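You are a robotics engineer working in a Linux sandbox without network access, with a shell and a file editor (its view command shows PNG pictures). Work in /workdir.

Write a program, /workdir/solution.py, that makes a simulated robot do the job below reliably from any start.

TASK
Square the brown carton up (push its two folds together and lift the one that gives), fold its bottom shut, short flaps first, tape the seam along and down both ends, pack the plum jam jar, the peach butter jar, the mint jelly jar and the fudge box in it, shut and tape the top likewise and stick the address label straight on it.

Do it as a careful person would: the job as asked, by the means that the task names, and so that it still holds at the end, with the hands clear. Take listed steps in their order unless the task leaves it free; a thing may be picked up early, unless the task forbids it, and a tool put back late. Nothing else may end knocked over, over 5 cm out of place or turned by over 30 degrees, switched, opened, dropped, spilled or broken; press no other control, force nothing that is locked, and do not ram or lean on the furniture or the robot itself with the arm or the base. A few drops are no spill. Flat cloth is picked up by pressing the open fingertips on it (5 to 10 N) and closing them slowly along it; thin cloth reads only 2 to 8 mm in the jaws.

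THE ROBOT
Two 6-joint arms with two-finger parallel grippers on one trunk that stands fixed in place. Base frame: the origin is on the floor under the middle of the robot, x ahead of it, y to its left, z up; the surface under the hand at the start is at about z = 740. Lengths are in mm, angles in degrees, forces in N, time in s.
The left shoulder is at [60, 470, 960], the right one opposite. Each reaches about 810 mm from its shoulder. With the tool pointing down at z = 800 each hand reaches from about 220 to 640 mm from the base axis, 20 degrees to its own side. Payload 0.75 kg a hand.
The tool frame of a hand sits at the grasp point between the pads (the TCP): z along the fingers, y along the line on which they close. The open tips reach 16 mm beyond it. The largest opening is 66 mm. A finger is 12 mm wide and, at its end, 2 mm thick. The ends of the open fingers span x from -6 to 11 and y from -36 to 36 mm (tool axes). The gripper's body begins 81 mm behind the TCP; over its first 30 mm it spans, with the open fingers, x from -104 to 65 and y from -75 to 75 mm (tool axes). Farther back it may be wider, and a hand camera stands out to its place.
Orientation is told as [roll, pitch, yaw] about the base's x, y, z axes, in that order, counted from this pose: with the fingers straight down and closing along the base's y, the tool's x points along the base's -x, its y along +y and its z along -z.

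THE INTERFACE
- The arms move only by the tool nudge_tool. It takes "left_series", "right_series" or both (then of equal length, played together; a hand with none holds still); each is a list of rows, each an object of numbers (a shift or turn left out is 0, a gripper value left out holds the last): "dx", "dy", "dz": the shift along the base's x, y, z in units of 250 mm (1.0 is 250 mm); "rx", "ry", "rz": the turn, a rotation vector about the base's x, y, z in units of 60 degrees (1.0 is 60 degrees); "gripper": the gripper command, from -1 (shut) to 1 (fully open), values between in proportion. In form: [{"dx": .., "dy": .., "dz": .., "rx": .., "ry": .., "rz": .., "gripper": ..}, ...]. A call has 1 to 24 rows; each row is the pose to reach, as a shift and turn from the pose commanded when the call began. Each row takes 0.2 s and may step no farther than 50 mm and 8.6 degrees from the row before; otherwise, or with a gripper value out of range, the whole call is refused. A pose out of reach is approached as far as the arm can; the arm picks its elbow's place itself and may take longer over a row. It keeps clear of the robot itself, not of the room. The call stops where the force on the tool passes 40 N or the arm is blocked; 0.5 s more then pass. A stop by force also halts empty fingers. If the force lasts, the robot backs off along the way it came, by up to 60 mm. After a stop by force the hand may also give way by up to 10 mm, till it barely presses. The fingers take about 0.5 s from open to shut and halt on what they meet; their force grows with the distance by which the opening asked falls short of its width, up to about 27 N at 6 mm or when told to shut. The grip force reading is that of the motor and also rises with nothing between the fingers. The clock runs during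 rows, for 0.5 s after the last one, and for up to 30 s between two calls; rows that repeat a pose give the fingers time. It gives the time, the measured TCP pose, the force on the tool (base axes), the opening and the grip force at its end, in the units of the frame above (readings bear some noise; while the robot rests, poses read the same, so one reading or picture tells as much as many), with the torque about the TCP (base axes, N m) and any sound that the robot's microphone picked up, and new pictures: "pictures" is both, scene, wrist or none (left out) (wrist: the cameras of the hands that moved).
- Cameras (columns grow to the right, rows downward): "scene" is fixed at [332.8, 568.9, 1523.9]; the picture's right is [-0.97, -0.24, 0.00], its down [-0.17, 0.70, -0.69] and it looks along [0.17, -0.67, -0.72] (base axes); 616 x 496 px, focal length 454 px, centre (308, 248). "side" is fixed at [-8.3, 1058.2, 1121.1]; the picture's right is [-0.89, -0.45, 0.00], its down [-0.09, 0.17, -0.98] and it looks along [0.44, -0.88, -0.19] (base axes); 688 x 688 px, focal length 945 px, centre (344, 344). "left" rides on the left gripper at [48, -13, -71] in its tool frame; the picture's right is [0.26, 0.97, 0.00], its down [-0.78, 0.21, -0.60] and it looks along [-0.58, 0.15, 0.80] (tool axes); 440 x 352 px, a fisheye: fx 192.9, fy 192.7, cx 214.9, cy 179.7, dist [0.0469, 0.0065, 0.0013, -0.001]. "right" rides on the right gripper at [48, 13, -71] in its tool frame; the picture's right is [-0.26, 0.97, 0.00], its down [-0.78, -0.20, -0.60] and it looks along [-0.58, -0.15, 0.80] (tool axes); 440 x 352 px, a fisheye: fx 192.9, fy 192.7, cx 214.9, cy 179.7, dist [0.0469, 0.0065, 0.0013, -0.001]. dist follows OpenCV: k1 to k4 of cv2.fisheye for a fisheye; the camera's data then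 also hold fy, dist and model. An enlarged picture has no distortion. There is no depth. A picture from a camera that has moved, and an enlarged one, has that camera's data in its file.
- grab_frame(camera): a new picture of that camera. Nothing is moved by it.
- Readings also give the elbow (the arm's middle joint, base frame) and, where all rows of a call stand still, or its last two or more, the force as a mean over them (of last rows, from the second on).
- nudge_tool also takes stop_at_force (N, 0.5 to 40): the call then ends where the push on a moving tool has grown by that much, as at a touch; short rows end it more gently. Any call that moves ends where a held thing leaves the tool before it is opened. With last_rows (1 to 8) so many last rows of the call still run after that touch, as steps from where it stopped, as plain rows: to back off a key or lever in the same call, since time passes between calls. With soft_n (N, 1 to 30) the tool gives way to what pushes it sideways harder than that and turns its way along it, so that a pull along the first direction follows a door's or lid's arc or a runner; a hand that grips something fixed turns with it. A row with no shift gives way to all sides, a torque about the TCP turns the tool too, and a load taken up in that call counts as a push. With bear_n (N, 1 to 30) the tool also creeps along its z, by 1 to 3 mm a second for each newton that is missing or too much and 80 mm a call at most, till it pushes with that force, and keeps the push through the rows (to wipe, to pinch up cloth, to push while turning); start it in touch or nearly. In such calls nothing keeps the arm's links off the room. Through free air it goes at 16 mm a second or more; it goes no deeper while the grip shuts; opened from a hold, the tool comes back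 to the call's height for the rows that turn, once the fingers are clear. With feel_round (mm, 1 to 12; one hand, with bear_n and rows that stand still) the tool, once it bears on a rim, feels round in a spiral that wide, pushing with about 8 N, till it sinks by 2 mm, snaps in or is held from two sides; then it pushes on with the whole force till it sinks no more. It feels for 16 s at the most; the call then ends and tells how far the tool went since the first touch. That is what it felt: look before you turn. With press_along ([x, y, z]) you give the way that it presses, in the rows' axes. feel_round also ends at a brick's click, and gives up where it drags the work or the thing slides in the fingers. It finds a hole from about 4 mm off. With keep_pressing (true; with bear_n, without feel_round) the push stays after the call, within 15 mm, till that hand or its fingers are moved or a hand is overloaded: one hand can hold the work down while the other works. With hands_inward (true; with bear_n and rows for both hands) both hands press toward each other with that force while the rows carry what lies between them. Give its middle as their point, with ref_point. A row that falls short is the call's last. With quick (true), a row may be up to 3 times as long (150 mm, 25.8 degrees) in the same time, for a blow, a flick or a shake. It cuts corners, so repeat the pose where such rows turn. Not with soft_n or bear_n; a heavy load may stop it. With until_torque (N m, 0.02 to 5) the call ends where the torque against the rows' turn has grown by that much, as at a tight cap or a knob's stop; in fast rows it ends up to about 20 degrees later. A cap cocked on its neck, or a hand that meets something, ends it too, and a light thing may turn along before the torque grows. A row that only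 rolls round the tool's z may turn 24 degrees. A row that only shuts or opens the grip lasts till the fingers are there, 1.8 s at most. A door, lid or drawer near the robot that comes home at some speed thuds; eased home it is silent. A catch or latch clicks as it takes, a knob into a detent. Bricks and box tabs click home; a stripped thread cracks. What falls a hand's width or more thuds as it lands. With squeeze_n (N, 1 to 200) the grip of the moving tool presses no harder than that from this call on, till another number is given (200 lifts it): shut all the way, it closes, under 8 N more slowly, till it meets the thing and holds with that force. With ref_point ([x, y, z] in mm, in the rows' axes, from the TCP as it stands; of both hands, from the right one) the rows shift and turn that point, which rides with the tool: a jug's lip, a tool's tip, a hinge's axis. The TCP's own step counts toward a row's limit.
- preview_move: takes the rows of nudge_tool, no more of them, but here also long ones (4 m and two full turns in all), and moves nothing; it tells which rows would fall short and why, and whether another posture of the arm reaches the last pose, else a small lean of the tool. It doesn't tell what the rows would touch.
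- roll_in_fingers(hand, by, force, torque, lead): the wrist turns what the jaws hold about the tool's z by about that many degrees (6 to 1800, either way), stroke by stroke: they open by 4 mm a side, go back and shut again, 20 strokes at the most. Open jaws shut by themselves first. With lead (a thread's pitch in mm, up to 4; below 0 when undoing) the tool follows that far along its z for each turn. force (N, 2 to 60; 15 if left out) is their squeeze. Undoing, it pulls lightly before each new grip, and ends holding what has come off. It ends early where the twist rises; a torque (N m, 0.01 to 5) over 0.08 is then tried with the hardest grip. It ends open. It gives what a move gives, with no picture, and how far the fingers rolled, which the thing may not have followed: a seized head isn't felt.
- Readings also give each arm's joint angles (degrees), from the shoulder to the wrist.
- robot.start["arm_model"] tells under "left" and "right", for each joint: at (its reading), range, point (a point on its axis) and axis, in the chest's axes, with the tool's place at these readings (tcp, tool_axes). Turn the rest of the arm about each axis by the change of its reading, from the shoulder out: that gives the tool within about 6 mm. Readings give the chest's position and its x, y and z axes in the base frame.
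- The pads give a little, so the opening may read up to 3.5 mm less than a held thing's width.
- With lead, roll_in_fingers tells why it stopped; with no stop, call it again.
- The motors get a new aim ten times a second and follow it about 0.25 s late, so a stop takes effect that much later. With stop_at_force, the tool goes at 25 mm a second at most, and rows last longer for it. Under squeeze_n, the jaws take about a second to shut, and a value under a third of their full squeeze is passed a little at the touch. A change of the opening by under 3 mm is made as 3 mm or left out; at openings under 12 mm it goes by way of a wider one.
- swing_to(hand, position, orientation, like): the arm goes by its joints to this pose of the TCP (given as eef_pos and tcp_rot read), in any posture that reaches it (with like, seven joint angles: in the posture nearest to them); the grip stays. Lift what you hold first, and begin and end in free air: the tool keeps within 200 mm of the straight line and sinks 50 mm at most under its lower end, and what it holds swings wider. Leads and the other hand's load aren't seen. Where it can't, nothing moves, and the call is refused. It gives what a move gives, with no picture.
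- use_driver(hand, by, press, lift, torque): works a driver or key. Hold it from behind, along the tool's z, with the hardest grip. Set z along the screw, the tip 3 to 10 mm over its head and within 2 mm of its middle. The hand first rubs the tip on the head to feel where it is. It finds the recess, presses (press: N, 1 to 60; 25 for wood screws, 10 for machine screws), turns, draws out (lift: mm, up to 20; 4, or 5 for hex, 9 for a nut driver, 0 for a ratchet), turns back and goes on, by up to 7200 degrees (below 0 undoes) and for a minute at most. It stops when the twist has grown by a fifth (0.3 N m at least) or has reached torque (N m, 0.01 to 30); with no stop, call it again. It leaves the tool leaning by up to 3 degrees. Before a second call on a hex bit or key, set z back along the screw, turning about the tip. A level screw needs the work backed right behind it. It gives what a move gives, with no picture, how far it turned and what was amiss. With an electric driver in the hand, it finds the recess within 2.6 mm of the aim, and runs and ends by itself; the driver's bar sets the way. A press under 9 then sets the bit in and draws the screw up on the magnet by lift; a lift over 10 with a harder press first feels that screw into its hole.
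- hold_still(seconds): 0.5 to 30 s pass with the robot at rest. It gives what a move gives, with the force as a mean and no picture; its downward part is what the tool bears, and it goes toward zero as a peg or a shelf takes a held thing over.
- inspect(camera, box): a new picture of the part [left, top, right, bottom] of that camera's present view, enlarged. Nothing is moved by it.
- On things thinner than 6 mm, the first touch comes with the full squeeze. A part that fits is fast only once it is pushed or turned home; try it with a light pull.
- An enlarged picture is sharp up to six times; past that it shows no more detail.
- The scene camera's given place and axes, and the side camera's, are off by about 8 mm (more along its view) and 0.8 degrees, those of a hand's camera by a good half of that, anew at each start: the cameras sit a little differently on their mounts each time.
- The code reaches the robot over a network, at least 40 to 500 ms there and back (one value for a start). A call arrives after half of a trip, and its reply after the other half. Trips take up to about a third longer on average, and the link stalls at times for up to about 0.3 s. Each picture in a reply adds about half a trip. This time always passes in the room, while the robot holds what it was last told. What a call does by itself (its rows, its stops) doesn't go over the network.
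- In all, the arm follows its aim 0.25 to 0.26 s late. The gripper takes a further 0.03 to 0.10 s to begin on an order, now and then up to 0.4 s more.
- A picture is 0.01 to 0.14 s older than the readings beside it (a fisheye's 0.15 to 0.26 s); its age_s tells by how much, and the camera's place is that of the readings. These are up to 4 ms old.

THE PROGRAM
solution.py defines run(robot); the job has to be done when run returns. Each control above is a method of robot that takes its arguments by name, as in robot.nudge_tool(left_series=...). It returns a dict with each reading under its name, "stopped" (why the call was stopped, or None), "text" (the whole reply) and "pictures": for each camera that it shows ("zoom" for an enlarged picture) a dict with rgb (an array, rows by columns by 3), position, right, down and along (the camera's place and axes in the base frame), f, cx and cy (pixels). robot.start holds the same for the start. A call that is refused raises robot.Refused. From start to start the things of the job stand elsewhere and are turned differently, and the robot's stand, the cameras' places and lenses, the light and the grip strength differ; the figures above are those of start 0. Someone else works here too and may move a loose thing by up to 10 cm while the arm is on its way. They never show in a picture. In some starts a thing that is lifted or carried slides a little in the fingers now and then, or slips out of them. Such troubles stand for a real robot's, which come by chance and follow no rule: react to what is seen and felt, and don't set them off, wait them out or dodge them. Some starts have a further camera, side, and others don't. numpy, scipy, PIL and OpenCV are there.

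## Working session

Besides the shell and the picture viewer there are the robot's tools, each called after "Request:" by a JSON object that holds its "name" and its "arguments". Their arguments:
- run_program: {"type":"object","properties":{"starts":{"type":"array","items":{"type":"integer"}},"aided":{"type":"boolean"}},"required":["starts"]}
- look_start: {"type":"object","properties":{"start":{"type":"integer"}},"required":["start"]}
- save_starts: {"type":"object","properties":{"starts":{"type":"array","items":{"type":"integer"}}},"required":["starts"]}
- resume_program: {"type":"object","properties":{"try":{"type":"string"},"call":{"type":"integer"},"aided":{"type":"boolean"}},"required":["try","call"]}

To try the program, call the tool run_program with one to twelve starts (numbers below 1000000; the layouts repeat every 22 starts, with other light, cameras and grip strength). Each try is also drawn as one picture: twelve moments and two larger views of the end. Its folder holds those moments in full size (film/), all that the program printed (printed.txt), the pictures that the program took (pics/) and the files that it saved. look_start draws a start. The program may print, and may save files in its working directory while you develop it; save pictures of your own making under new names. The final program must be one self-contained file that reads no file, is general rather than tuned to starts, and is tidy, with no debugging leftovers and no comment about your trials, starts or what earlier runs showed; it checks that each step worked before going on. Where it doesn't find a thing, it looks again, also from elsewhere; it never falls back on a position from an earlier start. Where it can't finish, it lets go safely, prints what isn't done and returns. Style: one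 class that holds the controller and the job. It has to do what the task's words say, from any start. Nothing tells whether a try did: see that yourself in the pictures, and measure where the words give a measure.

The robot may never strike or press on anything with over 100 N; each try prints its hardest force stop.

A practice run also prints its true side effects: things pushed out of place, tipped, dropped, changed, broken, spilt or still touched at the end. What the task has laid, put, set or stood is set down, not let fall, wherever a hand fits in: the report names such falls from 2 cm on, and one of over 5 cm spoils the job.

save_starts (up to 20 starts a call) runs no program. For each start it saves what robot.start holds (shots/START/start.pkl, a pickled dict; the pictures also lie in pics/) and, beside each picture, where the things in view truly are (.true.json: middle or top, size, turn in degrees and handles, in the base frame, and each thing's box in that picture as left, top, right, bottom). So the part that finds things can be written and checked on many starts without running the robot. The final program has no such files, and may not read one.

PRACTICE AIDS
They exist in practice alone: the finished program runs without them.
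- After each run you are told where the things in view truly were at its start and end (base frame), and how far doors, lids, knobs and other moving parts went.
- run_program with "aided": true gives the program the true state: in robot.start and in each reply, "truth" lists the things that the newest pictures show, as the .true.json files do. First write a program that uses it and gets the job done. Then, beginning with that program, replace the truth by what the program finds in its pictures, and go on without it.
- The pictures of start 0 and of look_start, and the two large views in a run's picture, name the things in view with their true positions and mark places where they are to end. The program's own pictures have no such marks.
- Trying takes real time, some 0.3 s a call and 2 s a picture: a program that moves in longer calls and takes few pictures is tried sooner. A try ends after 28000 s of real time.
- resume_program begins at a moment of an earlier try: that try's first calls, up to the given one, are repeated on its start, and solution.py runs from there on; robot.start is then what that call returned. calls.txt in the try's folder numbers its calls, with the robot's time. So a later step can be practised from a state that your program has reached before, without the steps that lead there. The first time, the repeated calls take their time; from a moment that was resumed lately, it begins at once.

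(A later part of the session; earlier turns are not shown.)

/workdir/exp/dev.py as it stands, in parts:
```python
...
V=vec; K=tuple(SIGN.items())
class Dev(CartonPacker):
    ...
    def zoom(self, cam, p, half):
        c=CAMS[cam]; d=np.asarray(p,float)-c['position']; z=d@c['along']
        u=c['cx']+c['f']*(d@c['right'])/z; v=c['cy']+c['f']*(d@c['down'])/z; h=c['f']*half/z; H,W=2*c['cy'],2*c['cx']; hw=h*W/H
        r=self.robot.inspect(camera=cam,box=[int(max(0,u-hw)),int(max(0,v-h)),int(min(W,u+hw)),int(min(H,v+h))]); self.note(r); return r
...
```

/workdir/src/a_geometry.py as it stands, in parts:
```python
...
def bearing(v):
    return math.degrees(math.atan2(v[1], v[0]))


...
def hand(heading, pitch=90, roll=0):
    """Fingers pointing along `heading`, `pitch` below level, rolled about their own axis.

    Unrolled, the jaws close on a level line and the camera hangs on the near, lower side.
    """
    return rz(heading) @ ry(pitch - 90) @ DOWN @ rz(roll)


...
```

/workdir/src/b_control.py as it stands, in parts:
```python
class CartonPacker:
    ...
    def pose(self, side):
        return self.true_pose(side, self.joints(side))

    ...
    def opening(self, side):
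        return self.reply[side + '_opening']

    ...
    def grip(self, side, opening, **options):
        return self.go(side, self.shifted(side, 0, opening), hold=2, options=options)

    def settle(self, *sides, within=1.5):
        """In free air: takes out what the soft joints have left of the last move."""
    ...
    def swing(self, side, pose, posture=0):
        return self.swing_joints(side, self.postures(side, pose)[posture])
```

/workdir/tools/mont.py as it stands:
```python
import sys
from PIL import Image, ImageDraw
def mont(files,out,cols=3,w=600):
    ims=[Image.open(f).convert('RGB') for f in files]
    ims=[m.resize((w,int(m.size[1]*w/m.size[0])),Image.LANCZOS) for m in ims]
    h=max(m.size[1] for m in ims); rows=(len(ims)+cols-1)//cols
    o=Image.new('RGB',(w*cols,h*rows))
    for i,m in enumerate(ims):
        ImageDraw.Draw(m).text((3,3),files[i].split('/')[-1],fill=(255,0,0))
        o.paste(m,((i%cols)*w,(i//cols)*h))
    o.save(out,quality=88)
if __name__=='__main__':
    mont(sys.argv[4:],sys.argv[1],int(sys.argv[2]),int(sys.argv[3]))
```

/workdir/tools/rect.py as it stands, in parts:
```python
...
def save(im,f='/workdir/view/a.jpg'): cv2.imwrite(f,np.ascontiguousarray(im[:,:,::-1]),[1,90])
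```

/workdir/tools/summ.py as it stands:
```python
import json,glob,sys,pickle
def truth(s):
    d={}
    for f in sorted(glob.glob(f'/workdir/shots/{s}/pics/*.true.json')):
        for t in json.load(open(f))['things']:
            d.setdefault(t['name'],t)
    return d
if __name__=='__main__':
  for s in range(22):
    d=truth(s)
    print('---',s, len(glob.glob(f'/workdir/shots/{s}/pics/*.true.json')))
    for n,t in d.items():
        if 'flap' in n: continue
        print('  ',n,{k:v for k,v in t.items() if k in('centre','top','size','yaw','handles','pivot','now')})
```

Request:
{"name": "resume_program", "arguments": {"try": "runs/053_start2", "call": 145, "aided": true}}

```text
start 2: the program ran to its end; ended at 263 s after 28 calls; force stops 1, the hardest at 41 N; side effects: none; picture: runs/054_start2/film.png
truly, at the start (base frame, mm): brown carton middle [465.0, 82.0, 742.0], turned -90.0 degrees; plum jam jar middle [665.0, 209.0, 773.0], turned -21.0 degrees; brown carton inside top [423.0, 82.0, 816.0], turned -90.0 degrees; peach butter jar middle [664.0, 446.0, 773.0], turned -117.0 degrees; mint jelly jar middle [583.0, -393.0, 773.0], turned -55.0 degrees; fudge box middle [712.0, -365.0, 760.0], turned 94.0 degrees; address label middle [415.0, 380.0, 815.0], turned -90.0 degrees; brown carton left bottom flap middle [384.0, 110.0, 748.0], turned to 0.0 degrees (shut 90.0, open 0.0); label feeder middle [441.0, 380.0, 777.0], turned -90.0 degrees; brown carton left wall middle [465.0, 110.0, 748.0], turned to 2.0 degrees (shut 90.0, open 0.0); brown carton front bottom flap middle [380.0, 82.0, 742.0], turned to 0.0 degrees (shut 90.0, open 0.0); brown carton left top flap middle [546.0, 110.0, 748.0], turned to 0.0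 degrees (shut 90.0, open 0.0); brown carton front top flap middle [550.0, 82.0, 742.0], turned to 0.0 degrees (shut 90.0, open 0.0); brown carton back bottom flap middle [380.0, -62.0, 751.0], turned to 0.0 degrees (shut 90.0, open 0.0); brown carton back wall middle [465.0, -62.0, 751.0], turned to 178.0 degrees (shut 90.0, open 0.0); brown carton right bottom flap middle [384.0, -90.0, 744.0], turned to -0.0 degrees (shut 90.0, open 0.0)
truly, at the end (base frame, mm): brown carton middle [415.0, -67.0, 790.0], turned 156.0 degrees; plum jam jar middle [665.0, 209.0, 773.0], turned -21.0 degrees; peach butter jar middle [664.0, 446.0, 773.0], turned -117.0 degrees; mint jelly jar middle [583.0, -393.0, 773.0], turned -55.0 degrees; fudge box middle [712.0, -365.0, 760.0], turned 94.0 degrees; address label middle [415.0, 380.0, 815.0], turned -90.0 degrees; brown carton front top flap middle [415.0, -66.0, 875.0], turned to 1.3 degrees (shut 90.0, open 0.0); brown carton back top flap middle [475.0, 68.0, 876.0], turned to 1.1 degrees (shut 90.0, open 0.0); brown carton back wall middle [475.0, 69.0, 791.0], turned to 90.2 degrees (shut 90.0, open 0.0); brown carton right top flap middle [352.0, 42.0, 871.0], turned to 0.1 degrees (shut 90.0, open 0.0); brown carton left top flap middle [538.0, -41.0, 871.0], turned to -0.1 degrees (shut 90.0, open 0.0); red tape gun middle [481.0, -263.0, 769.0], turned 6.0 degrees; brown carton back bottom flap middle [460.0, 35.0, 742.0], turned to 89.7 degrees (shut 90.0, open 0.0); brown carton front bottom flap middle [430.0, -33.0, 742.0], turned to 90.4 degrees (shut 90.0, open 0.0); brown carton left wall middle [538.0, -41.0, 790.0], turned to 89.8 degrees (shut 90.0, open 0.0); brown carton right wall middle [352.0, 43.0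, 790.0], turned to 89.8 degrees (shut 90.0, open 0.0)
truly, parts that move: brown carton left bottom flap turns from 90 (shut) to 0 (open) degrees: 0 at the start, 0 to 93.5 on the way, 91.6 at the end; brown carton left wall turns from 90 (shut) to 0 (open) degrees: 2 at the start, 2 to 89.8 on the way, 89.8 at the end; brown carton front bottom flap turns from 90 (shut) to 0 (open) degrees: 0 at the start, 0 to 90.6 on the way, 90.4 at the end; brown carton left top flap turns from 90 (shut) to 0 (open) degrees: 0 at the start, -0.1 to 0 on the way, -0.1 at the end; brown carton front top flap turns from 90 (shut) to 0 (open) degrees: 0 at the start, 0 to 1.3 on the way, 1.3 at the end; brown carton back bottom flap turns from 90 (shut) to 0 (open) degrees: 0 at the start, 0 to 89.7 on the way, 89.7 at the end; brown carton back wall turns from 90 (shut) to 0 (open) degrees: 178 at the start, 90.2 to 178 on the way, 90.2 at the end; brown carton right bottom flap turns from 90 (shut) to 0 (open) degrees: -0 at the start, -0 to 93.3 on the way, 91.8 at the end
l [ 382 329 1068] e[0 0 4] F[ 1 0 -1] o0.0 r [ 429 -283 770] e[-2 2 1] F[-5 -2 -1] o21.7
{'name': 'red tape gun', 'centre': [481.0, -263.0, 769.0], 'size': [307.0, 125.0, 58.0], 'yaw': 6.0, 'tilt': 0, 'foot_top_z': [740.0, 798.0], 'handles': [[389.0, -290.0, 769.0]]}
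2 l [479 94 847] e[10 14 -5] F[-1 14 1] o65.8 r [425 -82 846] e[ 3 -8 -6] F[ -7 -15 2] o65.8
 C ([423.0, -66.0, 861.0], -18.0, 90) bbf=89.6 btf=1.1 bw=90.2 fbf=90.5 lbf=92.9 lw=89.8 rbf=93.3 rtf=-0 rw=89.8
3 l [469 93 926] e[ 10 15 -12] F[ 8 9 -4] o65.8 r [416 -85 935] e[ 5 -7 -3] F[ 0 -9 -2] o65.8
 C ([418.0, -70.0, 924.0], -17.0, 93) bbf=89.6 btf=0.8 bw=90.2 fbf=90.5 lbf=92.8 lw=89.8 rbf=93.3 rtf=-0 rw=89.8
9 l [475 91 933] e[12 14 -2] F[ 0 10 1] o66.1 r [411 -83 933] e[ 4 -6 -2] F[-1 -7 0] o65.8
 C ([411.0, -67.0, 939.0], -110.0, 90) bbf=89.6 btf=0.8 bw=90.2 fbf=90.5 lbf=92.5 lw=89.8 rbf=92.5 rtf=-0 rw=89.8
15 l [478 92 925] e[ 11 17 -13] F[ 2 13 -3] o65.8 r [406 -82 937] e[ 3 -6 0] F[ -3 -11 -3] o65.8
 C ([420.0, -70.0, 944.0], 156.0, 97) bbf=89.5 btf=0.8 bw=90.2 fbf=90.5 ftf=1.3 lbf=92.3 lw=89.8 rbf=92.2 rw=89.8
  ! ['stops so far: 1, the hardest at 41 N', 'stopped in row 13 (right hand): the force on the tool passed its limit at 41 N (the readings are from after the stop); the commanded pose is now the m']
17 l [483 94 838] e[0 0 0] F[ 6 -1 0] o65.8 r [403 -80 826] e[0 0 0] F[ 1 2 -4] o65.8
 C ([415.0, -66.0, 791.0], 156.0, 90) bbf=89.7 btf=1.1 bw=90.2 fbf=90.4 ftf=1.3 lbf=91.6 ltf=-0.1 rbf=91.8 rtf=0.1 rw=89.8
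  ! ['stops so far: 1, the hardest at 41 N']
 C ([415.0, -67.0, 790.0], 156.0, 90) bbf=89.7 btf=1.1 bw=90.2 fbf=90.4 ftf=1.3 ltf=-0.1 lw=89.8 rtf=0.1 rw=89.8
```

```bash
cd /workdir && ./pv 54 4 380
```

```text
(no output)
```

View /workdir/view/a.jpg

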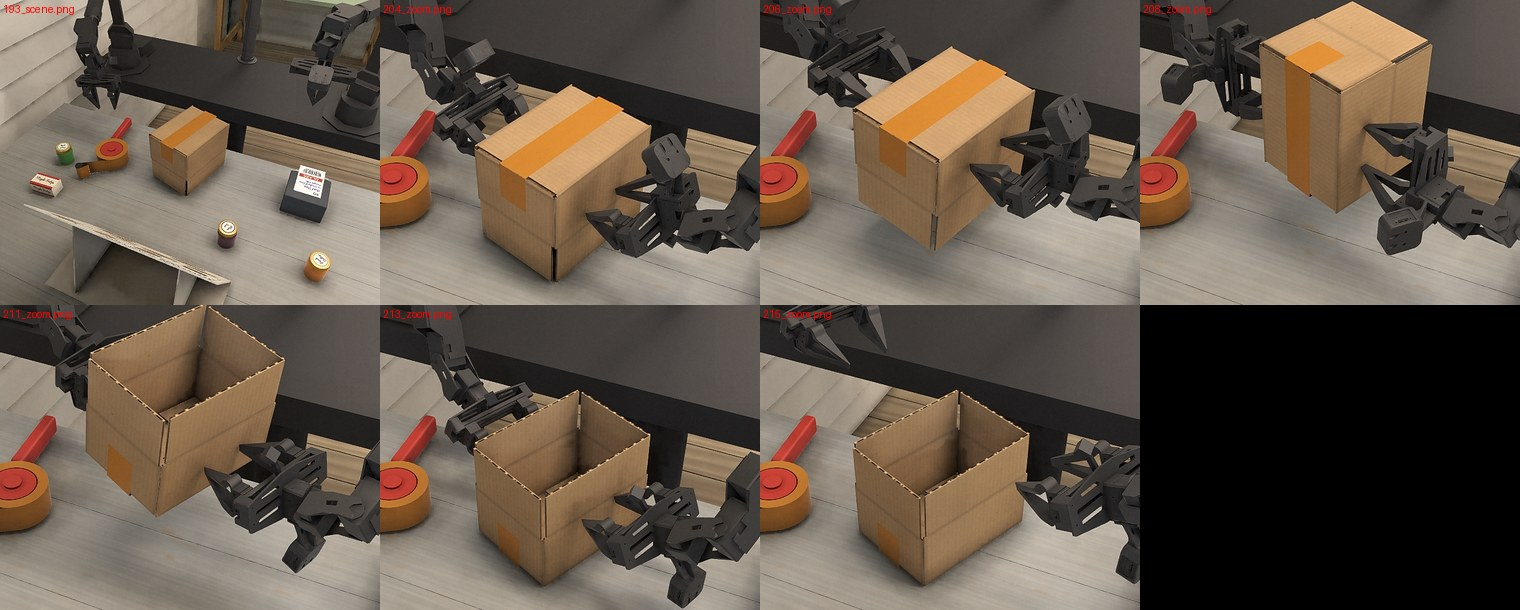

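```bash
cd /workdir && ls view pics data | head -80; cat tools/summ2.py; python3 tools/summ2.py | head -50
```

```text
data:
cal11.json
cal3.json
cal7.json
cal9.json
errors.pkl
gun50.pkl
tour11.pkl
tour14.pkl
tour2.pkl
tour3.pkl
tour7.pkl
tour9.pkl
z.npy

pics:

view:
a.jpg
b.jpg
scenes.jpg
from summ import truth
import glob,json
for s in range(22):
    d=truth(s)
    if s+22<40:
        for k,v in truth(s+22).items(): d.setdefault(k,v)
    def f(n):
        t=d.get(n)
        return '---' if t is None else '%d,%d,%d'%(t['centre'][0],t['centre'][1],t['yaw'])
    c=json.load(open(f'/workdir/shots/{s}/pics/000_scene.json'))
    print(s,len(glob.glob(f'/workdir/shots/{s}/pics/*.true.json')),'C',f('brown carton'),d['brown carton']['size'],'G',f('red tape gun'),'F',f('label feeder'),'|',f('plum jam jar'),f('peach butter jar'),f('mint jelly jar'),f('fudge box'),c['position'],d['brown carton']['foot_top_z'])
names=set()
for s in range(40): names|=set(truth(s))
print(names)
print([len(glob.glob(f'/workdir/shots/{s}/pics/*.true.json')) for s in range(40)])
0 4 C 447,60,-79 [200.0, 96.0, 4.0] G 439,-263,6 F 479,301,-54 | 674,227,-86 618,63,-141 595,-428,21 455,-438,-142 [332.8, 568.9, 1523.9] [740.0, 743.0]
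1 4 C 465,32,-90 [200.0, 96.0, 4.0] G 489,-313,6 F 441,330,-90 | 465,185,-122 686,249,137 575,-487,116 468,-491,-56 [165.5, 653.2, 1374.9] [740.0, 743.0]
2 4 C 465,82,-90 [200.0, 96.0, 4.0] G --- F 441,380,-90 | 665,209,-21 664,446,-117 583,-393,-55 712,-365,94 [1204.2, 324.1, 1563.6] [740.0, 743.0]
3 4 C 419,161,-101 [200.0, 96.0, 4.0] G 439,-213,6 F 428,463,-56 | 563,370,15 584,476,-104 501,-444,-145 684,-348,-18 [-72.2, 986.8, 1682.6] [740.0, 743.0]
4 4 C 409,-12,-74 [200.0, 96.0, 4.0] G 439,-363,6 F --- | 569,288,84 689,328,153 727,-484,-175 336,-528,-174 [90.3, 720.1, 1744.0] [740.0, 743.0]
5 4 C 465,182,-90 [200.0, 96.0, 4.0] G 489,-163,6 F 441,480,-90 | 648,325,-102 493,345,-11 650,-309,-155 527,-335,-108 [8.7, 944.8, 1706.4] [740.0, 743.0]
6 4 C 415,132,-90 [200.0, 96.0, 4.0] G 439,-213,6 F 391,430,-90 | 279,447,-25 630,157,79 593,-56,69 501,-423,-166 [-31.9, 1422.6, 1757.2] [740.0, 743.0]
7 4 C 453,36,-100 [200.0, 96.0, 4.0] G 439,-313,6 F 391,330,-90 | 508,362,-164 283,252,31 405,-509,-80 529,-451,39 [996.4, 244.8, 1656.7] [740.0, 743.0]
8 4 C 386,99,-85 [200.0, 96.0, 4.0] G --- F 454,354,-122 | 620,-123,-42 642,270,167 545,-446,100 741,-407,-13 [12.9, -617.6, 1690.2] [740.0, 743.0]
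9 4 C 402,13,-82 [200.0, 96.0, 4.0] G --- F 523,301,-65 | 486,439,29 504,176,174 561,-446,-170 661,-170,172 [222.6, -578.9, 1658.4] [740.0, 743.0]
10 4 C 425,117,-95 [200.0, 96.0, 4.0] G 439,-213,6 F 409,441,-103 | 531,321,68 379,308,-78 706,-194,-50 404,-459,36 [35.5, 1244.1, 2030.1] [740.0, 743.0]
11 4 C 384,72,-79 [200.0, 96.0, 4.0] G --- F 385,280,-85 | 597,365,-34 431,476,-103 459,-510,74 681,-314,71 [-360.8, 430.1, 1966.3] [740.0, 743.0]
12 4 C 443,7,-71 [200.0, 96.0, 4.0] G 489,-363,6 F --- | 650,-94,-150 694,172,-123 748,-460,-147 527,-538,-96 [377.0, 554.2, 1597.8] [740.0, 743.0]
13 4 C 501,161,-92 [200.0, 96.0, 4.0] G 439,-213,6 F 391,430,-90 | 507,366,-42 634,317,-69 664,-345,-157 563,-383,175 [282.3, -519.6, 1620.7] [740.0, 743.0]
14 4 C 386,21,20 [200.0, 96.0, 4.0] G 439,-313,6 F 379,255,-72 | 642,171,-117 588,284,141 664,-423,-89 474,-163,59 [161.4, 1072.6, 1955.6] [740.0, 743.0]
15 4 C 475,-2,-109 [200.0, 96.0, 4.0] G 439,-413,6 F 352,243,-86 | 561,210,69 651,-87,-65 329,-549,-86 643,-213,41 [1123.8, 684.9, 1645.3] [740.0, 743.0]
16 4 C 395,25,-91 [200.0, 96.0, 4.0] G 439,-313,6 F 518,394,-77 | 688,231,-163 439,236,-159 648,-356,7 615,-144,-161 [206.0, 745.7, 1414.7] [740.0, 743.0]
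17 4 C 416,-11,-99 [200.0, 96.0, 4.0] G --- F 429,288,-95 | 640,378,106 503,162,83 651,-199,123 685,-422,43 [748.2, -484.6, 1699.3] [740.0, 743.0]
18 4 C 369,-97,-62 [200.0, 96.0, 4.0] G 439,-413,6 F 476,196,-119 | 616,-104,-114 512,355,9 433,-595,84 649,-278,35 [383.5, 573.5, 1620.6] [740.0, 743.0]
19 4 C 401,107,-75 [200.0, 96.0, 4.0] G 439,-213,6 F --- | 608,142,15 497,286,-42 686,-239,56 423,-390,13 [-44.3, 363.5, 1676.9] [740.0, 743.0]
20 4 C 451,50,-91 [200.0, 96.0, 4.0] G 439,-263,6 F 449,296,-85 | 598,195,-175 598,282,41 662,-90,76 493,-469,102 [1312.7, -261.3, 1812.1] [740.0, 743.0]
21 4 C 415,132,-90 [200.0, 96.0, 4.0] G 439,-213,6 F 391,430,-90 | 630,59,-81 623,299,-121 518,-406,36 658,-238,30 [13.7, 909.4, 1716.7] [740.0, 743.0]
{'peach butter jar', 'brown carton left wall', 'brown carton back top flap', 'brown carton right bottom flap', 'brown carton front top flap', 'brown carton', 'brown carton right top flap', 'brown carton left bottom flap', 'red tape gun', 'plum jam jar', 'brown carton front bottom flap', 'brown carton right wall', 'brown carton back bottom flap', 'label feeder', 'brown carton inside', 'mint jelly jar', 'brown carton left top flap', 'fudge box', 'address label', 'brown carton back wall'}
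[4, 4, 4, 4, 4, 4, 4, 4, 4, 4, 4, 4, 4, 4, 4, 4, 4, 4, 4, 4, 4, 4, 4, 4, 4, 4, 4, 4, 4, 4, 4, 4, 4, 4, 4, 4, 4, 4, 4, 4]
```

```bash
cd /workdir && cat exp/common.py exp/e3.py exp/e6.py exp/e7.py exp/e9.py exp/e20.py
```

```text
def RS(k,t): return Rx(-k*t)@frame(V(0,0,-1),x=V(0,-k,0))
def RY(k,t): return Rx(-k*t)@R0
def RF(p): return frame(V(math.cos(math.radians(p)),0,-math.sin(math.radians(p))),y=V(0,-1,0))
def cs(a): return math.cos(math.radians(a)),math.sin(math.radians(a))
K=(('left',1),('right',-1))
from scipy.optimize import least_squares
def gun_truth(b,G0):
    t=b.fresh.get('red tape gun')
    if not t: return None
    H=V(*t['handles'][0]); d=V(*t['centre'])-H
    def f(x):
        G=Rot.from_rotvec(x).as_matrix()@G0
        return np.r_[G@V(94.3,17.2,0)-d, (math.degrees(math.acos(abs(G[2,2]) if t['tilt']<=90 and 0 else G[2,2]))-t['tilt'])*1.5, x*.5]
    r=least_squares(f,V(.01,.01,.01)); G=Rot.from_rotvec(r.x).as_matrix()@G0
    return H,G,r.cost
def gun_report(b,G0,tag=''):
    g=gun_truth(b,G0)
    if g is None: print(tag,'no gun'); return None
    H,G,c=g; p,R=b.pose('right'); Rg=G.T@R; gr=G.T@(p-H)
    print(tag,'roller',np.round(H+G@ROLLER),'u',np.round(G[:,0],2).tolist(),'w',np.round(G[:,2],2).tolist(),'grasp',np.round(gr),'gam %.0f inplane %.0f'%(math.degrees(math.atan2(Rg[2,2],Rg[0,2])),math.degrees(math.asin(Rg[1,2]))),'c%.1f'%c)
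    return gr,Rg,G
def carton_truth(b):
    """centre of the upper face and rotation (x toward the back wall) of the bottom-up carton"""
    t=b.fresh['brown carton']; Y=Rz(t['yaw']+90); return V(*t['centre'])+Y@V(74.5,0,50),Y
RG=Rz(180)@R0
def RN(p): return Ry(-(90-p))@R0
def work_truth(b,az):
    t=b.fresh['brown carton']; Y=Rz(t['yaw']+90); C=V(*t['centre'])+Y@V(74.5,0,50)
    a=t['yaw']; a=(a-az+90)%180-90+az
    return C,Rz(a),a
def run(robot):
    b=Bot(robot,ST)
    X=465;YL=182;YR=-162
    def RL(t): return Rx(-t)@frame(V(0,0,-1),x=V(0,1,0))
    def RR(t): return Rx(t)@frame(V(0,0,-1),x=V(0,-1,0))
    b.path(left=[tip((X,YL+15,748),RL(15))],right=[tip((X,YR-15,748),RR(12))],v=40)
    b.path(left=[tip((X,YL+15,744),RL(15))],right=[tip((X,YR-15,746),RR(20))],v=40)
    b.path(left=[tip((X,YL-6,744),RL(15))],right=[tip((X,YR+6,746),RR(20))],v=20); b.show('in')
    b.path(left=[tip((X,YL-6,744),RL(18))],right=[tip((X,YR+8,785),RR(20))],v=30); b.show('up')
    for d in (10,14,18,22,26,30):
        b.path(left=[tip((X,YL-d,744),RL(18))],right=[tip((X,YR+d,785),RR(20))],v=20); b.show(d)
        b.zoom('scene',V(X,0,780),200); b.carton()
        if b.truth['brown carton back wall']['now']<174: break
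    else: return
    b.state('pop')
    for a in (25,35,50,70,90):
        r=145; d=r*(1-math.cos(math.radians(a))); e=-8 if a<40 else -3
        b.path(left=[tip((X,YL+e-d*.7,744),RL(15+a*.4))],right=[tip((X,YR-e+d*.3,746+(r-5)*math.sin(math.radians(a))),RR(20))],v=50); b.show(a)
        b.zoom('scene',V(X,0,800),200); b.carton()
        if b.truth['brown carton back wall']['now']>177: return
    b.state('sq')
    b.by('right',(0,-60,0),v=30); b.by('right',(0,-30,60)); b.show('off')
    b.zoom('scene',V(X,0,800),200); b.carton()
def run(robot):
    b=Bot(robot,ST)
    X=465
    def RL(t): return Rx(-t)@frame(V(0,0,-1),x=V(0,1,0))
    def RR(t): return Rx(t)@frame(V(0,0,-1),x=V(0,-1,0))
    yl=b.cmd['left'][0][1]+16*b.cmd['left'][1][1,2]; pr=b.cmd['right'][0]+16*b.cmd['right'][1][:,2]; print(yl,pr)
    def at(a,r=200):
        c,s=math.cos(math.radians(a)),math.sin(math.radians(a))
        b.path(left=[tip((X,yl-r*(1-c),744+r*s),RL(51+a*.3))],right=[tip(pr-V(0,min(a,10)*.5,0),RR(20+a*.15))],v=50); b.show(a)
    for a in (4,10,20,30,40,50):
        at(a)
        if a>4: b.zoom('scene',V(X,0,860),200); b.carton()
    b.state('over')
    for a in (40,30,20,10,0): 
        at(a)
    b.zoom('scene',V(X,0,860),200); b.carton()
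    b.path(left=[(b.cmd['left'][0]+V(0,40,10),None)],right=[(b.cmd['right'][0]+V(0,-50,0),None)],v=30)
    b.zoom('scene',V(X,0,860),200); b.carton()
    b.state('done')
def plan():
    C=V(462,-43,815); T=25
    lean=Rx(11.7); G={}
    for s,k in (('left',1),('right',-1)):
        R=lean@frame(V(math.cos(math.radians(T)),0,-math.sin(math.radians(T))),y=V(0,1,0))
        G[s]=(C+V(0,k*101,0)+lean@V(-85,0,15),R)
    return C,G
def at(C,G,c,R,sh=0): 
    o={}
    for s,k in (('left',1),('right',-1)):
        m=V(0,k*101,0); o[s]=[(c+R@(m+Rx(sh)@(G[s][0]-C-m)),R@Rx(sh)@G[s][1])]
    return o
WAY=((V(440,-20,860),Ry(15),-5),(V(420,0,885),Ry(40),-11.7),(V(400,0,895),Ry(65),-11.7),(V(400,0,875),Ry(90),-11.7))
def run(robot):
    b=Bot(robot,ST)
    b.path(left=[(b.cmd['left'][0]+V(0,30,200),None)],right=[(b.cmd['right'][0]+V(0,-30,80),None)])
    C,G=plan()
    for s in G:
        p,R=G[s]; b.swing(s,p-R[:,2]*70+V(0,0,80),R)
    b.path(**{s:[(G[s][0]-G[s][1][:,2]*60,None,50),(G[s][0],None,50)] for s in G},v=80); b.show('at')
    b.zoom('scene',C,220); b.carton()
    b.path(**{s:[(None,None,0)] for s in G},hold=4); b.show('grip')
    for w in WAY:
        b.path(**at(C,G,*w),v=100); b.show('w'); b.zoom('scene',w[0],220); b.carton()
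    b.state('air')
    b.path(**at(C,G,V(400,0,858),Ry(90),-11.7),v=40); b.show('down')
    b.path(**{s:[(None,None,40)] for s in G},hold=3)
    b.path(**{s:[(b.cmd[s][0]+V(-20,0,60),Ry(-20)@b.cmd[s][1])] for s in G})
    b.zoom('scene',V(420,0,860),220); b.carton()
    b.state('stood')
def RS(k,t): return Rx(-k*t)@frame(V(0,0,-1),x=V(0,-k,0))
def RY(k,t): return Rx(-k*t)@R0
def RF(p): return frame(V(math.cos(math.radians(p)),0,-math.sin(math.radians(p))),y=V(0,-1,0))
def cs(a): return math.cos(math.radians(a)),math.sin(math.radians(a))
K=(('left',1),('right',-1))
def run(robot):
    b=Bot(robot,ST)
    C=V(397,13,906)
    def look(t): b.show(t); b.zoom('scene',C,170); b.carton()
    b.path(left=[tip((397,140,1000),RS(1,45))+(50,),tip((397,135,850),RS(1,60)),tip((397,65,830),RS(1,60)),tip((397,150,850),RS(1,60)),tip((397,150,1000),RS(1,45))+(0,)],
           right=[tip((380,-170,1030),RY(-1,35))+(0,)]*5,v=80); look('pushed')
    t=b.truth; C[:2]=(V(*t['brown carton left wall']['centre'])+t['brown carton right wall']['centre'])[:2]/2; print(C)
    def arc(a,k,r=46,out=0):
        c,n=cs(a); return V(0,k*(101.5-r*n+(2+out)*c),r*c+(2+out)*n)
    def way(L,**kw): b.path(**{s:[tip(C+arc(a,k,r,o)+V(8,0,0)+RY(k,t)@V(0,k*g/2,0),RY(k,t))+(g,) for a,r,o,t,g in L] for s,k in K},**kw)
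    way([(0,50,30,25,0),(0,50,0,25,0),(25,50,0,20,0),(50,46,0,10,30),(75,42,0,5,60),(100,38,0,5,60),(125,35,0,5,60)],v=60); look(125)
    for g in (30,16,8):
        b.path(**{s:[tip(C+V(8,k*(104-g/2),-25),RY(k,5))+(g,)] for s,k in K},v=30,hold=1); look(g)
    b.path(**{s:[tip(C+V(8,k*85,-22),RY(k,5))+(60,),tip(C+V(8,k*85,50),RY(k,10))] for s,k in K},v=50); look('rel')
    b.state('short')
    def lng(L,**kw):
        o={}
        for s,k in K:
            o[s]=[]
            for a,r,out,dy in L:
                c,n=cs(a); o[s].append(tip(C+V(k*(74.5-r*n+(5+out)*c),k*dy,4+r*c+(3+out)*n),RS(k,45))+(0,))
        b.path(**o,**kw)
    lng([(0,100,0,100),(0,110,25,0),(0,55,25,0)])
    lng([(a,55,0,0) for a in (0,15,30)],v=50); look('30')
    lng([(45,52,0,0),(60,48,0,5)],v=50); look('60')
    lng([(a,45,0,10) for a in (75,90,97)],v=50); look('90')
    b.state('shut')
    lng([(60,48,0,10),(30,48,10,10),(20,100,10,60)],v=60); look('rel')
    b.state('long')
def plan(C,W):
    def pin(a,out=0,lift=0): return tip(C+W@(V(0,74.5,0)+Rx(a)@V(-72-out,lift,45)),W@Rx(a)@RN(8))
    def L(y,h,p=25): return tip(C+W@V(-20,y,h),W@Rz(-75)@RF(p))
    def Larc(a,r=58,out=0): c,n=cs(a); return L(74.5-r*n+(2+out)*c,r*c+(2+out)*n+3)
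    def Rt(y,h,x=0): return tip(C+W@V(x,-y,h),W@Rz(90)@RN(50))
    def Rarc(a,r=55,out=0): c,n=cs(a); return Rt(74.5-r*n+(2+out)*c,r*c+(2+out)*n+3,-10+a*.45)
    return pin,L,Larc,Rt,Rarc
def run(robot):
    b=Bot(robot,ST)
    C=V(402,-32,911); AZ=-28
    def look(t): b.show(t); b.zoom('scene',C,170); b.carton()
    b.path(**{s:[(b.cmd[s][0]+V(-20,k*70,70),None,50*(k>0))] for s,k in K},free=True)
    C1=V(420,5,911)
    def turn(t,out=0): return plan(C+(C1-C)*t,Rz(-87+(AZ+4+87)*t))[0](0,out)
    q=chk('t','left',[turn(0,60)]+[turn(t) for t in np.linspace(0,1,7)]+[plan(C1,Rz(AZ))[0](70)])
    b.swing('right',*plan(C1,Rz(AZ))[3](170,110))
    p,R=turn(0,70); b.swing('left',p+V(0,0,30),R,q); b.go('left',*turn(0,40)); b.go('left',*turn(0),v=60); b.grip('left',0)
    b.path(left=[turn(t) for t in np.linspace(0,1,7)],v=60,w=20); look('turned')
    C,W,AZ=work_truth(b,AZ); print(C,AZ)
    pin,L,Larc,Rt,Rarc=plan(C,W); p0=b.cmd['left']; h=C+W@V(0,74.5,0)
    def rolled(a,out=0): M=W@Rx(a)@W.T; return h+M@(p0[0]-h)-M@p0[1][:,2]*out,M@p0[1]
    b.go('right',*Rarc(0,55,20)); b.path(right=[Rarc(a) for a in (0,15,30,45,60,75,90)]+[Rt(22,-5,30)],v=50); look('right')
    b.path(left=[rolled(a) for a in (0,20,40,60,72)],v=50); look('rolled')
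    b.path(left=[rolled(45)+(0,),rolled(45)+(30,),rolled(45,60)],v=50); b.by('left',(0,40,60),g=0)
    b.swing('left',*L(90,110)); b.path(left=[Larc(40,58,15)]+[Larc(a) for a in (45,60,75,88)]+[L(-17,12),L(-17,-22)],v=50); look('cross')
    b.path(right=[Rt(25,25,30),Rt(100,100,30)+(50,)]); look('hold')
    b.state('hold')
    C,W,AZ=work_truth(b,AZ); print(C,AZ)
    H=V(397,-290,769); G=Rz(6); g=H+G@V(52,0,-4)
    def roll(r,up=0,yaw=0): c,n=cs(r); return g+V(0,0,29*c+48*n-29+up),Rz(yaw)@G@Rx(r)@RG
    p,R=g,G@Rx(10)@RG; q=ik('right',p,R)[1]
    b.swing('right',p-R[:,2]*130,R,q); b.go('right',p-R[:,2]*50); b.go('right',p,v=60)
    b.grip('right',0); b.state('gun')
    b.path(right=[roll(r) for r in (10,20,30,40)],w=20)
    b.path(right=[roll(55,30),roll(75,90,-10),roll(90,200,-25)],w=20)
    S=[V(52,0,0),RG]
    def P(x,z,al): return gunpose(C+W@V(x,0,z),al,AZ,S[0],S[1])
    b.go('right',b.cmd['right'][0]+V(0,0,100)); b.go('right',*P(150,90,45),w=20); b.go('right',*P(135,40,88),w=20)
    b.zoom('scene',C+W@V(100,0,50),160); r=gun_report(b,gunR(88,AZ),'r'); print(r[0],rv(r[1]@RG.T),C+W@V(135,0,40)); b.show(); b.carton()
    b.state('ready')
```

```bash
cd /workdir && python3 tools/mont.py view/b.jpg 2 700 shots/0/pics/000_scene.png shots/19/pics/000_scene.png; ls runs | head -8; ls runs/001*/pics | head -30; ls runs/002*/pics | head -30
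```

```text
003_start0
004_start2
005_start2
006_start2
007_start2
008_start2
009_start2
010_start2ls: cannot access 'runs/001*/pics': No such file or directory
ls: cannot access 'runs/002*/pics': No such file or directory
```

View /workdir/view/b.jpg

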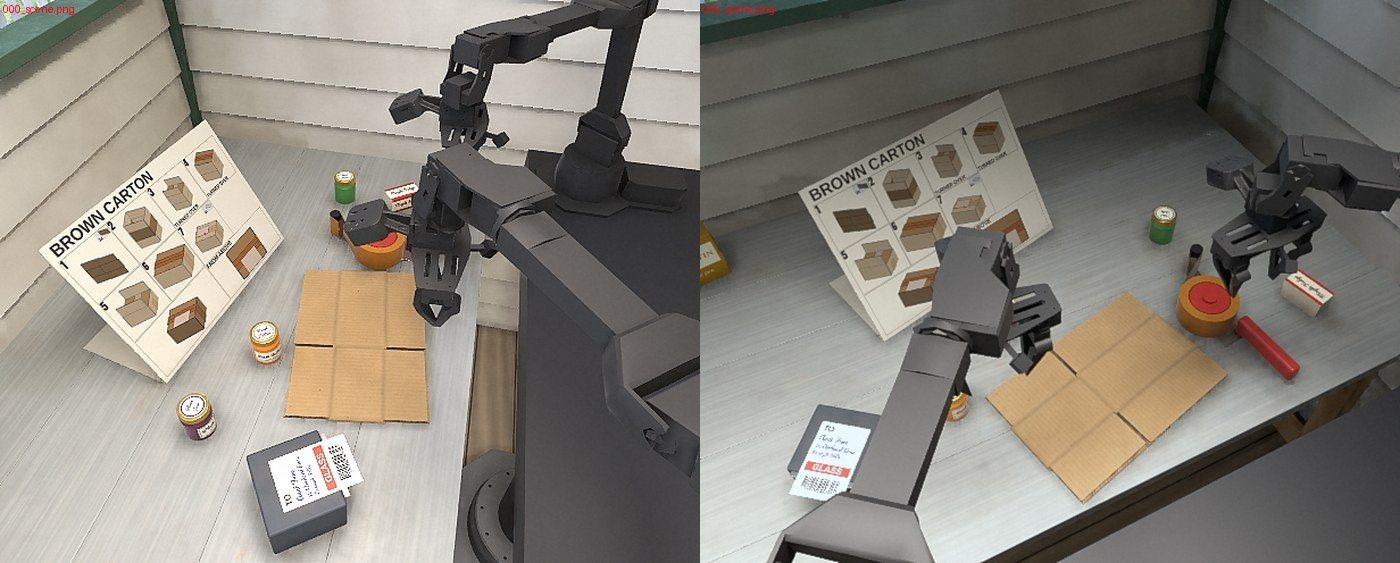

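```bash
cd /workdir && cat > solution.py <<'E'
def run(robot):
    robot.inspect(camera='scene',box=[30,100,260,340])
    robot.inspect(camera='scene',box=[160,170,260,260])
    robot.inspect(camera='scene',box=[110,230,210,320])
E
```

```text
(no output)
```

Request:
{"name": "run_program", "arguments": {"starts": [0], "aided": true}}

```text
start 0: the program ran to its end; ended at 1 s after 3 calls; force stops 0; side effects: none; picture: runs/055_start0/film.png
truly, at the start (base frame, mm): brown carton middle [447.0, 60.0, 742.0], turned -79.0 degrees; plum jam jar middle [674.0, 227.0, 773.0], turned -86.0 degrees; brown carton inside top [406.0, 53.0, 816.0], turned -79.0 degrees; peach butter jar middle [618.0, 63.0, 773.0], turned -141.0 degrees; mint jelly jar middle [595.0, -428.0, 773.0], turned 21.0 degrees; fudge box middle [455.0, -438.0, 760.0], turned -142.0 degrees; address label middle [457.0, 285.0, 815.0], turned -54.0 degrees; brown carton left bottom flap middle [362.0, 72.0, 748.0], turned to 0.0 degrees (shut 90.0, open 0.0); brown carton front bottom flap middle [363.0, 44.0, 742.0], turned to 0.0 degrees (shut 90.0, open 0.0); brown carton back bottom flap middle [391.0, -98.0, 751.0], turned to 0.0 degrees (shut 90.0, open 0.0); brown carton left wall middle [442.0, 88.0, 748.0], turned to 2.0 degrees (shut 90.0, open 0.0); red tape gun middle [439.0, -263.0, 769.0], turned 6.0 degrees; brown carton back wall middle [474.0, -82.0, 751.0], turned to 178.0 degrees (shut 90.0, open 0.0); brown carton left top flap middle [522.0, 103.0, 748.0], turned to 0.0 degrees (shut 90.0, open 0.0); label feeder middle [479.0, 301.0, 777.0], turned -54.0 degrees; brown carton front top flap middle [531.0, 76.0, 742.0], turned to 0.0 degrees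 (shut 90.0, open 0.0)
truly, at the end (base frame, mm): brown carton middle [447.0, 60.0, 742.0], turned -79.0 degrees; plum jam jar middle [674.0, 227.0, 773.0], turned -86.0 degrees; brown carton inside top [406.0, 53.0, 816.0], turned -79.0 degrees; peach butter jar middle [618.0, 63.0, 773.0], turned -141.0 degrees; mint jelly jar middle [595.0, -428.0, 773.0], turned 21.0 degrees; fudge box middle [455.0, -438.0, 760.0], turned -142.0 degrees; address label middle [457.0, 285.0, 815.0], turned -54.0 degrees; brown carton left bottom flap middle [362.0, 72.0, 748.0], turned to 0.0 degrees (shut 90.0, open 0.0); brown carton front bottom flap middle [363.0, 44.0, 742.0], turned to 0.0 degrees (shut 90.0, open 0.0); brown carton back bottom flap middle [391.0, -98.0, 751.0], turned to 0.0 degrees (shut 90.0, open 0.0); brown carton left wall middle [442.0, 88.0, 748.0], turned to 2.0 degrees (shut 90.0, open 0.0); red tape gun middle [439.0, -263.0, 769.0], turned 6.0 degrees; brown carton back wall middle [474.0, -82.0, 751.0], turned to 178.0 degrees (shut 90.0, open 0.0); brown carton left top flap middle [522.0, 103.0, 748.0], turned to 0.0 degrees (shut 90.0, open 0.0); label feeder middle [479.0, 301.0, 777.0], turned -54.0 degrees; brown carton front top flap middle [531.0, 76.0, 742.0], turned to 0.0 degrees (shut 90.0, open 0.0)
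truly, parts that move: brown carton left bottom flap turns from 90 (shut) to 0 (open) degrees: 0 at the start, 0 to 0 on the way, 0 at the end; brown carton front bottom flap turns from 90 (shut) to 0 (open) degrees: 0 at the start, 0 to 0 on the way, 0 at the end; brown carton back bottom flap turns from 90 (shut) to 0 (open) degrees: 0 at the start, 0 to 0 on the way, 0 at the end; brown carton left wall turns from 90 (shut) to 0 (open) degrees: 2 at the start, 2 to 2 on the way, 2 at the end; brown carton back wall turns from 90 (shut) to 0 (open) degrees: 178 at the start, 178 to 178 on the way, 178 at the end; brown carton left top flap turns from 90 (shut) to 0 (open) degrees: 0 at the start, 0 to 0 on the way, 0 at the end; brown carton front top flap turns from 90 (shut) to 0 (open) degrees: 0 at the start, 0 to 0 on the way, 0 at the end
```

```bash
cd /workdir && ./pv 55 3 560
```

```text
(no output)
```

View /workdir/view/a.jpg

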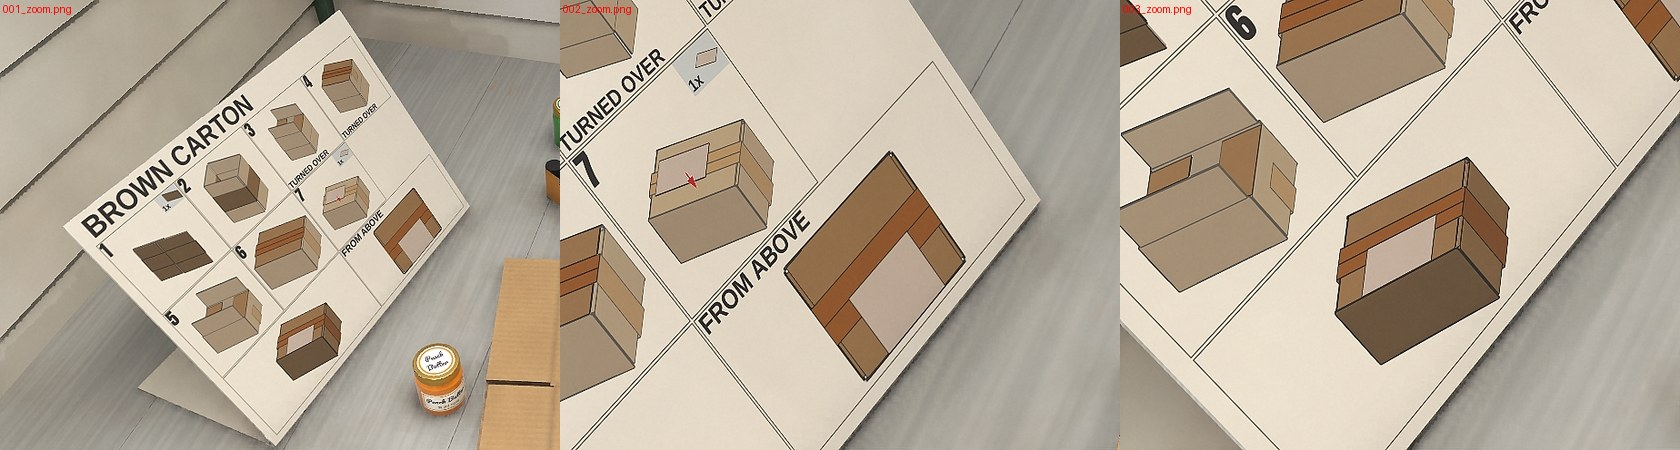

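```bash
cd /workdir && python3 -c "
from PIL import Image
im=Image.open('runs/054_start2/film.png'); print(im.size); w,h=im.size
im.crop((0,int(h*.55),w,h)).convert('RGB').save('view/b.jpg',quality=85)"
```

```text
(1280, 1000)
```

View /workdir/view/b.jpg

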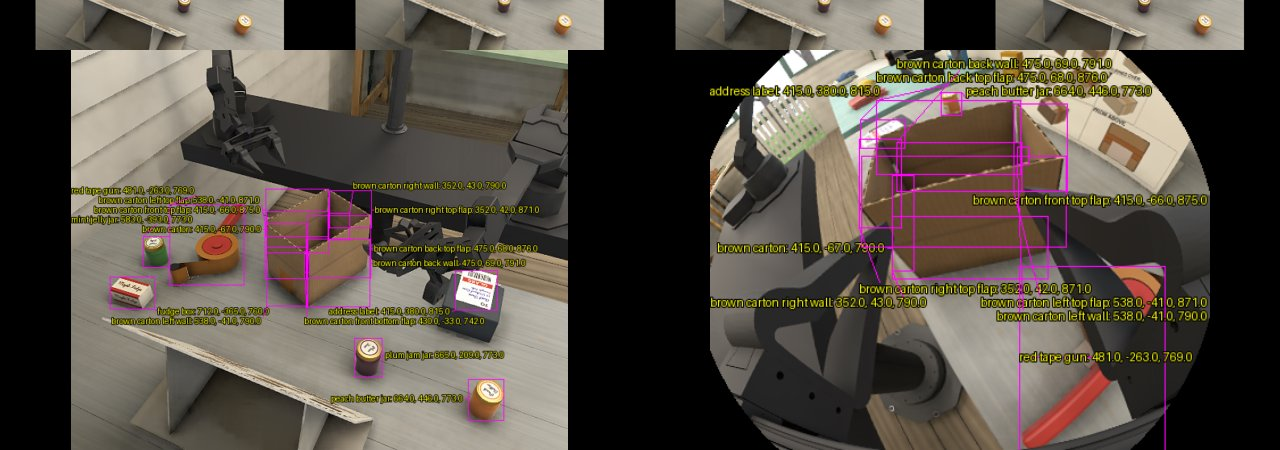

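```bash
cd /workdir
cat > exp/e24.py <<'E'
def run(robot):
    b=Dev(robot); log=[]; c=CAMS['side']['position']; p=V(400,230,930); a=bearing(p-c)
    for r,o in ((0,52),(90,52),(180,52),(90,0)):
        R=hand(a+180-r if 0 else a+r-90,90); b.swing('left',(p,R)); b.grip('left',o); b.settle('left'); b.reply=robot.hold_still(seconds=.5)
        z=b.zoom('side',p+V(0,0,80),130); log.append((z['pictures']['zoom'],b.pose('left'),b.opening('left')))
    pickle.dump(log,open('log.pkl','wb'))
E
./mk exp/e24.py 2 54 up; cat shots/2/pics/000_side.json
```

```text
{"position": [108.2, 841.3, 1293.7], "right": [-0.8697, -0.4936, 0.0], "down": [-0.2412, 0.4249, -0.8725], "along": [0.4307, -0.7588, -0.4886], "f": 630.9, "cx": 344.0, "cy": 344.0, "age_s": 0.054}resume /workdir/runs/054_start2 173
```

Request:
{"name": "resume_program", "arguments": {"try": "runs/054_start2", "call": 173, "aided": true}}

```text
start 2: the program ran to its end; ended at 282 s after 16 calls; force stops 1, the hardest at 40 N; side effects: none; picture: runs/056_start2/film.png
truly, at the start (base frame, mm): brown carton middle [465.0, 82.0, 742.0], turned -90.0 degrees; plum jam jar middle [665.0, 209.0, 773.0], turned -21.0 degrees; brown carton inside top [423.0, 82.0, 816.0], turned -90.0 degrees; peach butter jar middle [664.0, 446.0, 773.0], turned -117.0 degrees; mint jelly jar middle [583.0, -393.0, 773.0], turned -55.0 degrees; fudge box middle [712.0, -365.0, 760.0], turned 94.0 degrees; address label middle [415.0, 380.0, 815.0], turned -90.0 degrees; brown carton left bottom flap middle [384.0, 110.0, 748.0], turned to 0.0 degrees (shut 90.0, open 0.0); label feeder middle [441.0, 380.0, 777.0], turned -90.0 degrees; brown carton left wall middle [465.0, 110.0, 748.0], turned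 to 2.0 degrees (shut 90.0, open 0.0); brown carton front bottom flap middle [380.0, 82.0, 742.0], turned to 0.0 degrees (shut 90.0, open 0.0); brown carton left top flap middle [546.0, 110.0, 748.0], turned to 0.0 degrees (shut 90.0, open 0.0); brown carton front top flap middle [550.0, 82.0, 742.0], turned to 0.0 degrees (shut 90.0, open 0.0); brown carton back bottom flap middle [380.0, -62.0, 751.0], turned to 0.0 degrees (shut 90.0, open 0.0); brown carton back wall middle [465.0, -62.0, 751.0], turned to 178.0 degrees (shut 90.0, open 0.0); brown carton right bottom flap middle [384.0, -90.0, 744.0], turned to -0.0 degrees (shut 90.0, open 0.0)
truly, at the end (base frame, mm): brown carton middle [425.0, -70.0, 790.0], turned 155.0 degrees; plum jam jar middle [665.0, 209.0, 773.0], turned -21.0 degrees; peach butter jar middle [664.0, 446.0, 773.0], turned -117.0 degrees; mint jelly jar middle [583.0, -393.0, 773.0], turned -55.0 degrees; fudge box middle [712.0, -365.0, 760.0], turned 94.0 degrees; address label middle [415.0, 380.0, 815.0], turned -90.0 degrees; brown carton front top flap middle [425.0, -70.0, 875.0], turned to 1.3 degrees (shut 90.0, open 0.0); brown carton back top flap middle [486.0, 64.0, 876.0], turned to 1.2 degrees (shut 90.0, open 0.0); brown carton right top flap middle [363.0, 40.0, 871.0], turned to -0.1 degrees (shut 90.0, open 0.0); label feeder middle [441.0, 380.0, 777.0], turned -90.0 degrees; brown carton back wall middle [487.0, 65.0, 791.0], turned to 90.2 degrees (shut 90.0, open 0.0); brown carton right wall middle [363.0, 40.0, 790.0], turned to 89.8 degrees (shut 90.0, open 0.0); brown carton left top flap middle [548.0, -45.0, 871.0], turned to 0.1 degrees (shut 90.0, open 0.0); red tape gun middle [481.0, -263.0, 769.0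], turned 6.0 degrees; brown carton right bottom flap middle [397.0, 25.0, 747.0], turned to 91.8 degrees (shut 90.0, open 0.0); brown carton back bottom flap middle [471.0, 32.0, 742.0], turned to 89.7 degrees (shut 90.0, open 0.0)
truly, parts that move: brown carton left bottom flap turns from 90 (shut) to 0 (open) degrees: 0 at the start, 0 to 92.9 on the way, 91.9 at the end; brown carton left wall turns from 90 (shut) to 0 (open) degrees: 2 at the start, 2 to 89.8 on the way, 89.8 at the end; brown carton front bottom flap turns from 90 (shut) to 0 (open) degrees: 0 at the start, 0 to 90.5 on the way, 90.5 at the end; brown carton left top flap turns from 90 (shut) to 0 (open) degrees: 0 at the start, 0 to 0.1 on the way, 0.1 at the end; brown carton front top flap turns from 90 (shut) to 0 (open) degrees: 0 at the start, 0 to 1.3 on the way, 1.3 at the end; brown carton back bottom flap turns from 90 (shut) to 0 (open) degrees: 0 at the start, 0 to 89.7 on the way, 89.7 at the end; brown carton back wall turns from 90 (shut) to 0 (open) degrees: 178 at the start, 90.2 to 178 on the way, 90.2 at the end; brown carton right bottom flap turns from 90 (shut) to 0 (open) degrees: -0 at the start, -0 to 93.3 on the way, 91.8 at the end
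  ! ['stops so far: 1, the hardest at 40 N']
  ! ['stops so far: 1, the hardest at 40 N']
  ! ['stops so far: 1, the hardest at 40 N']
  ! ['stops so far: 1, the hardest at 40 N']
```

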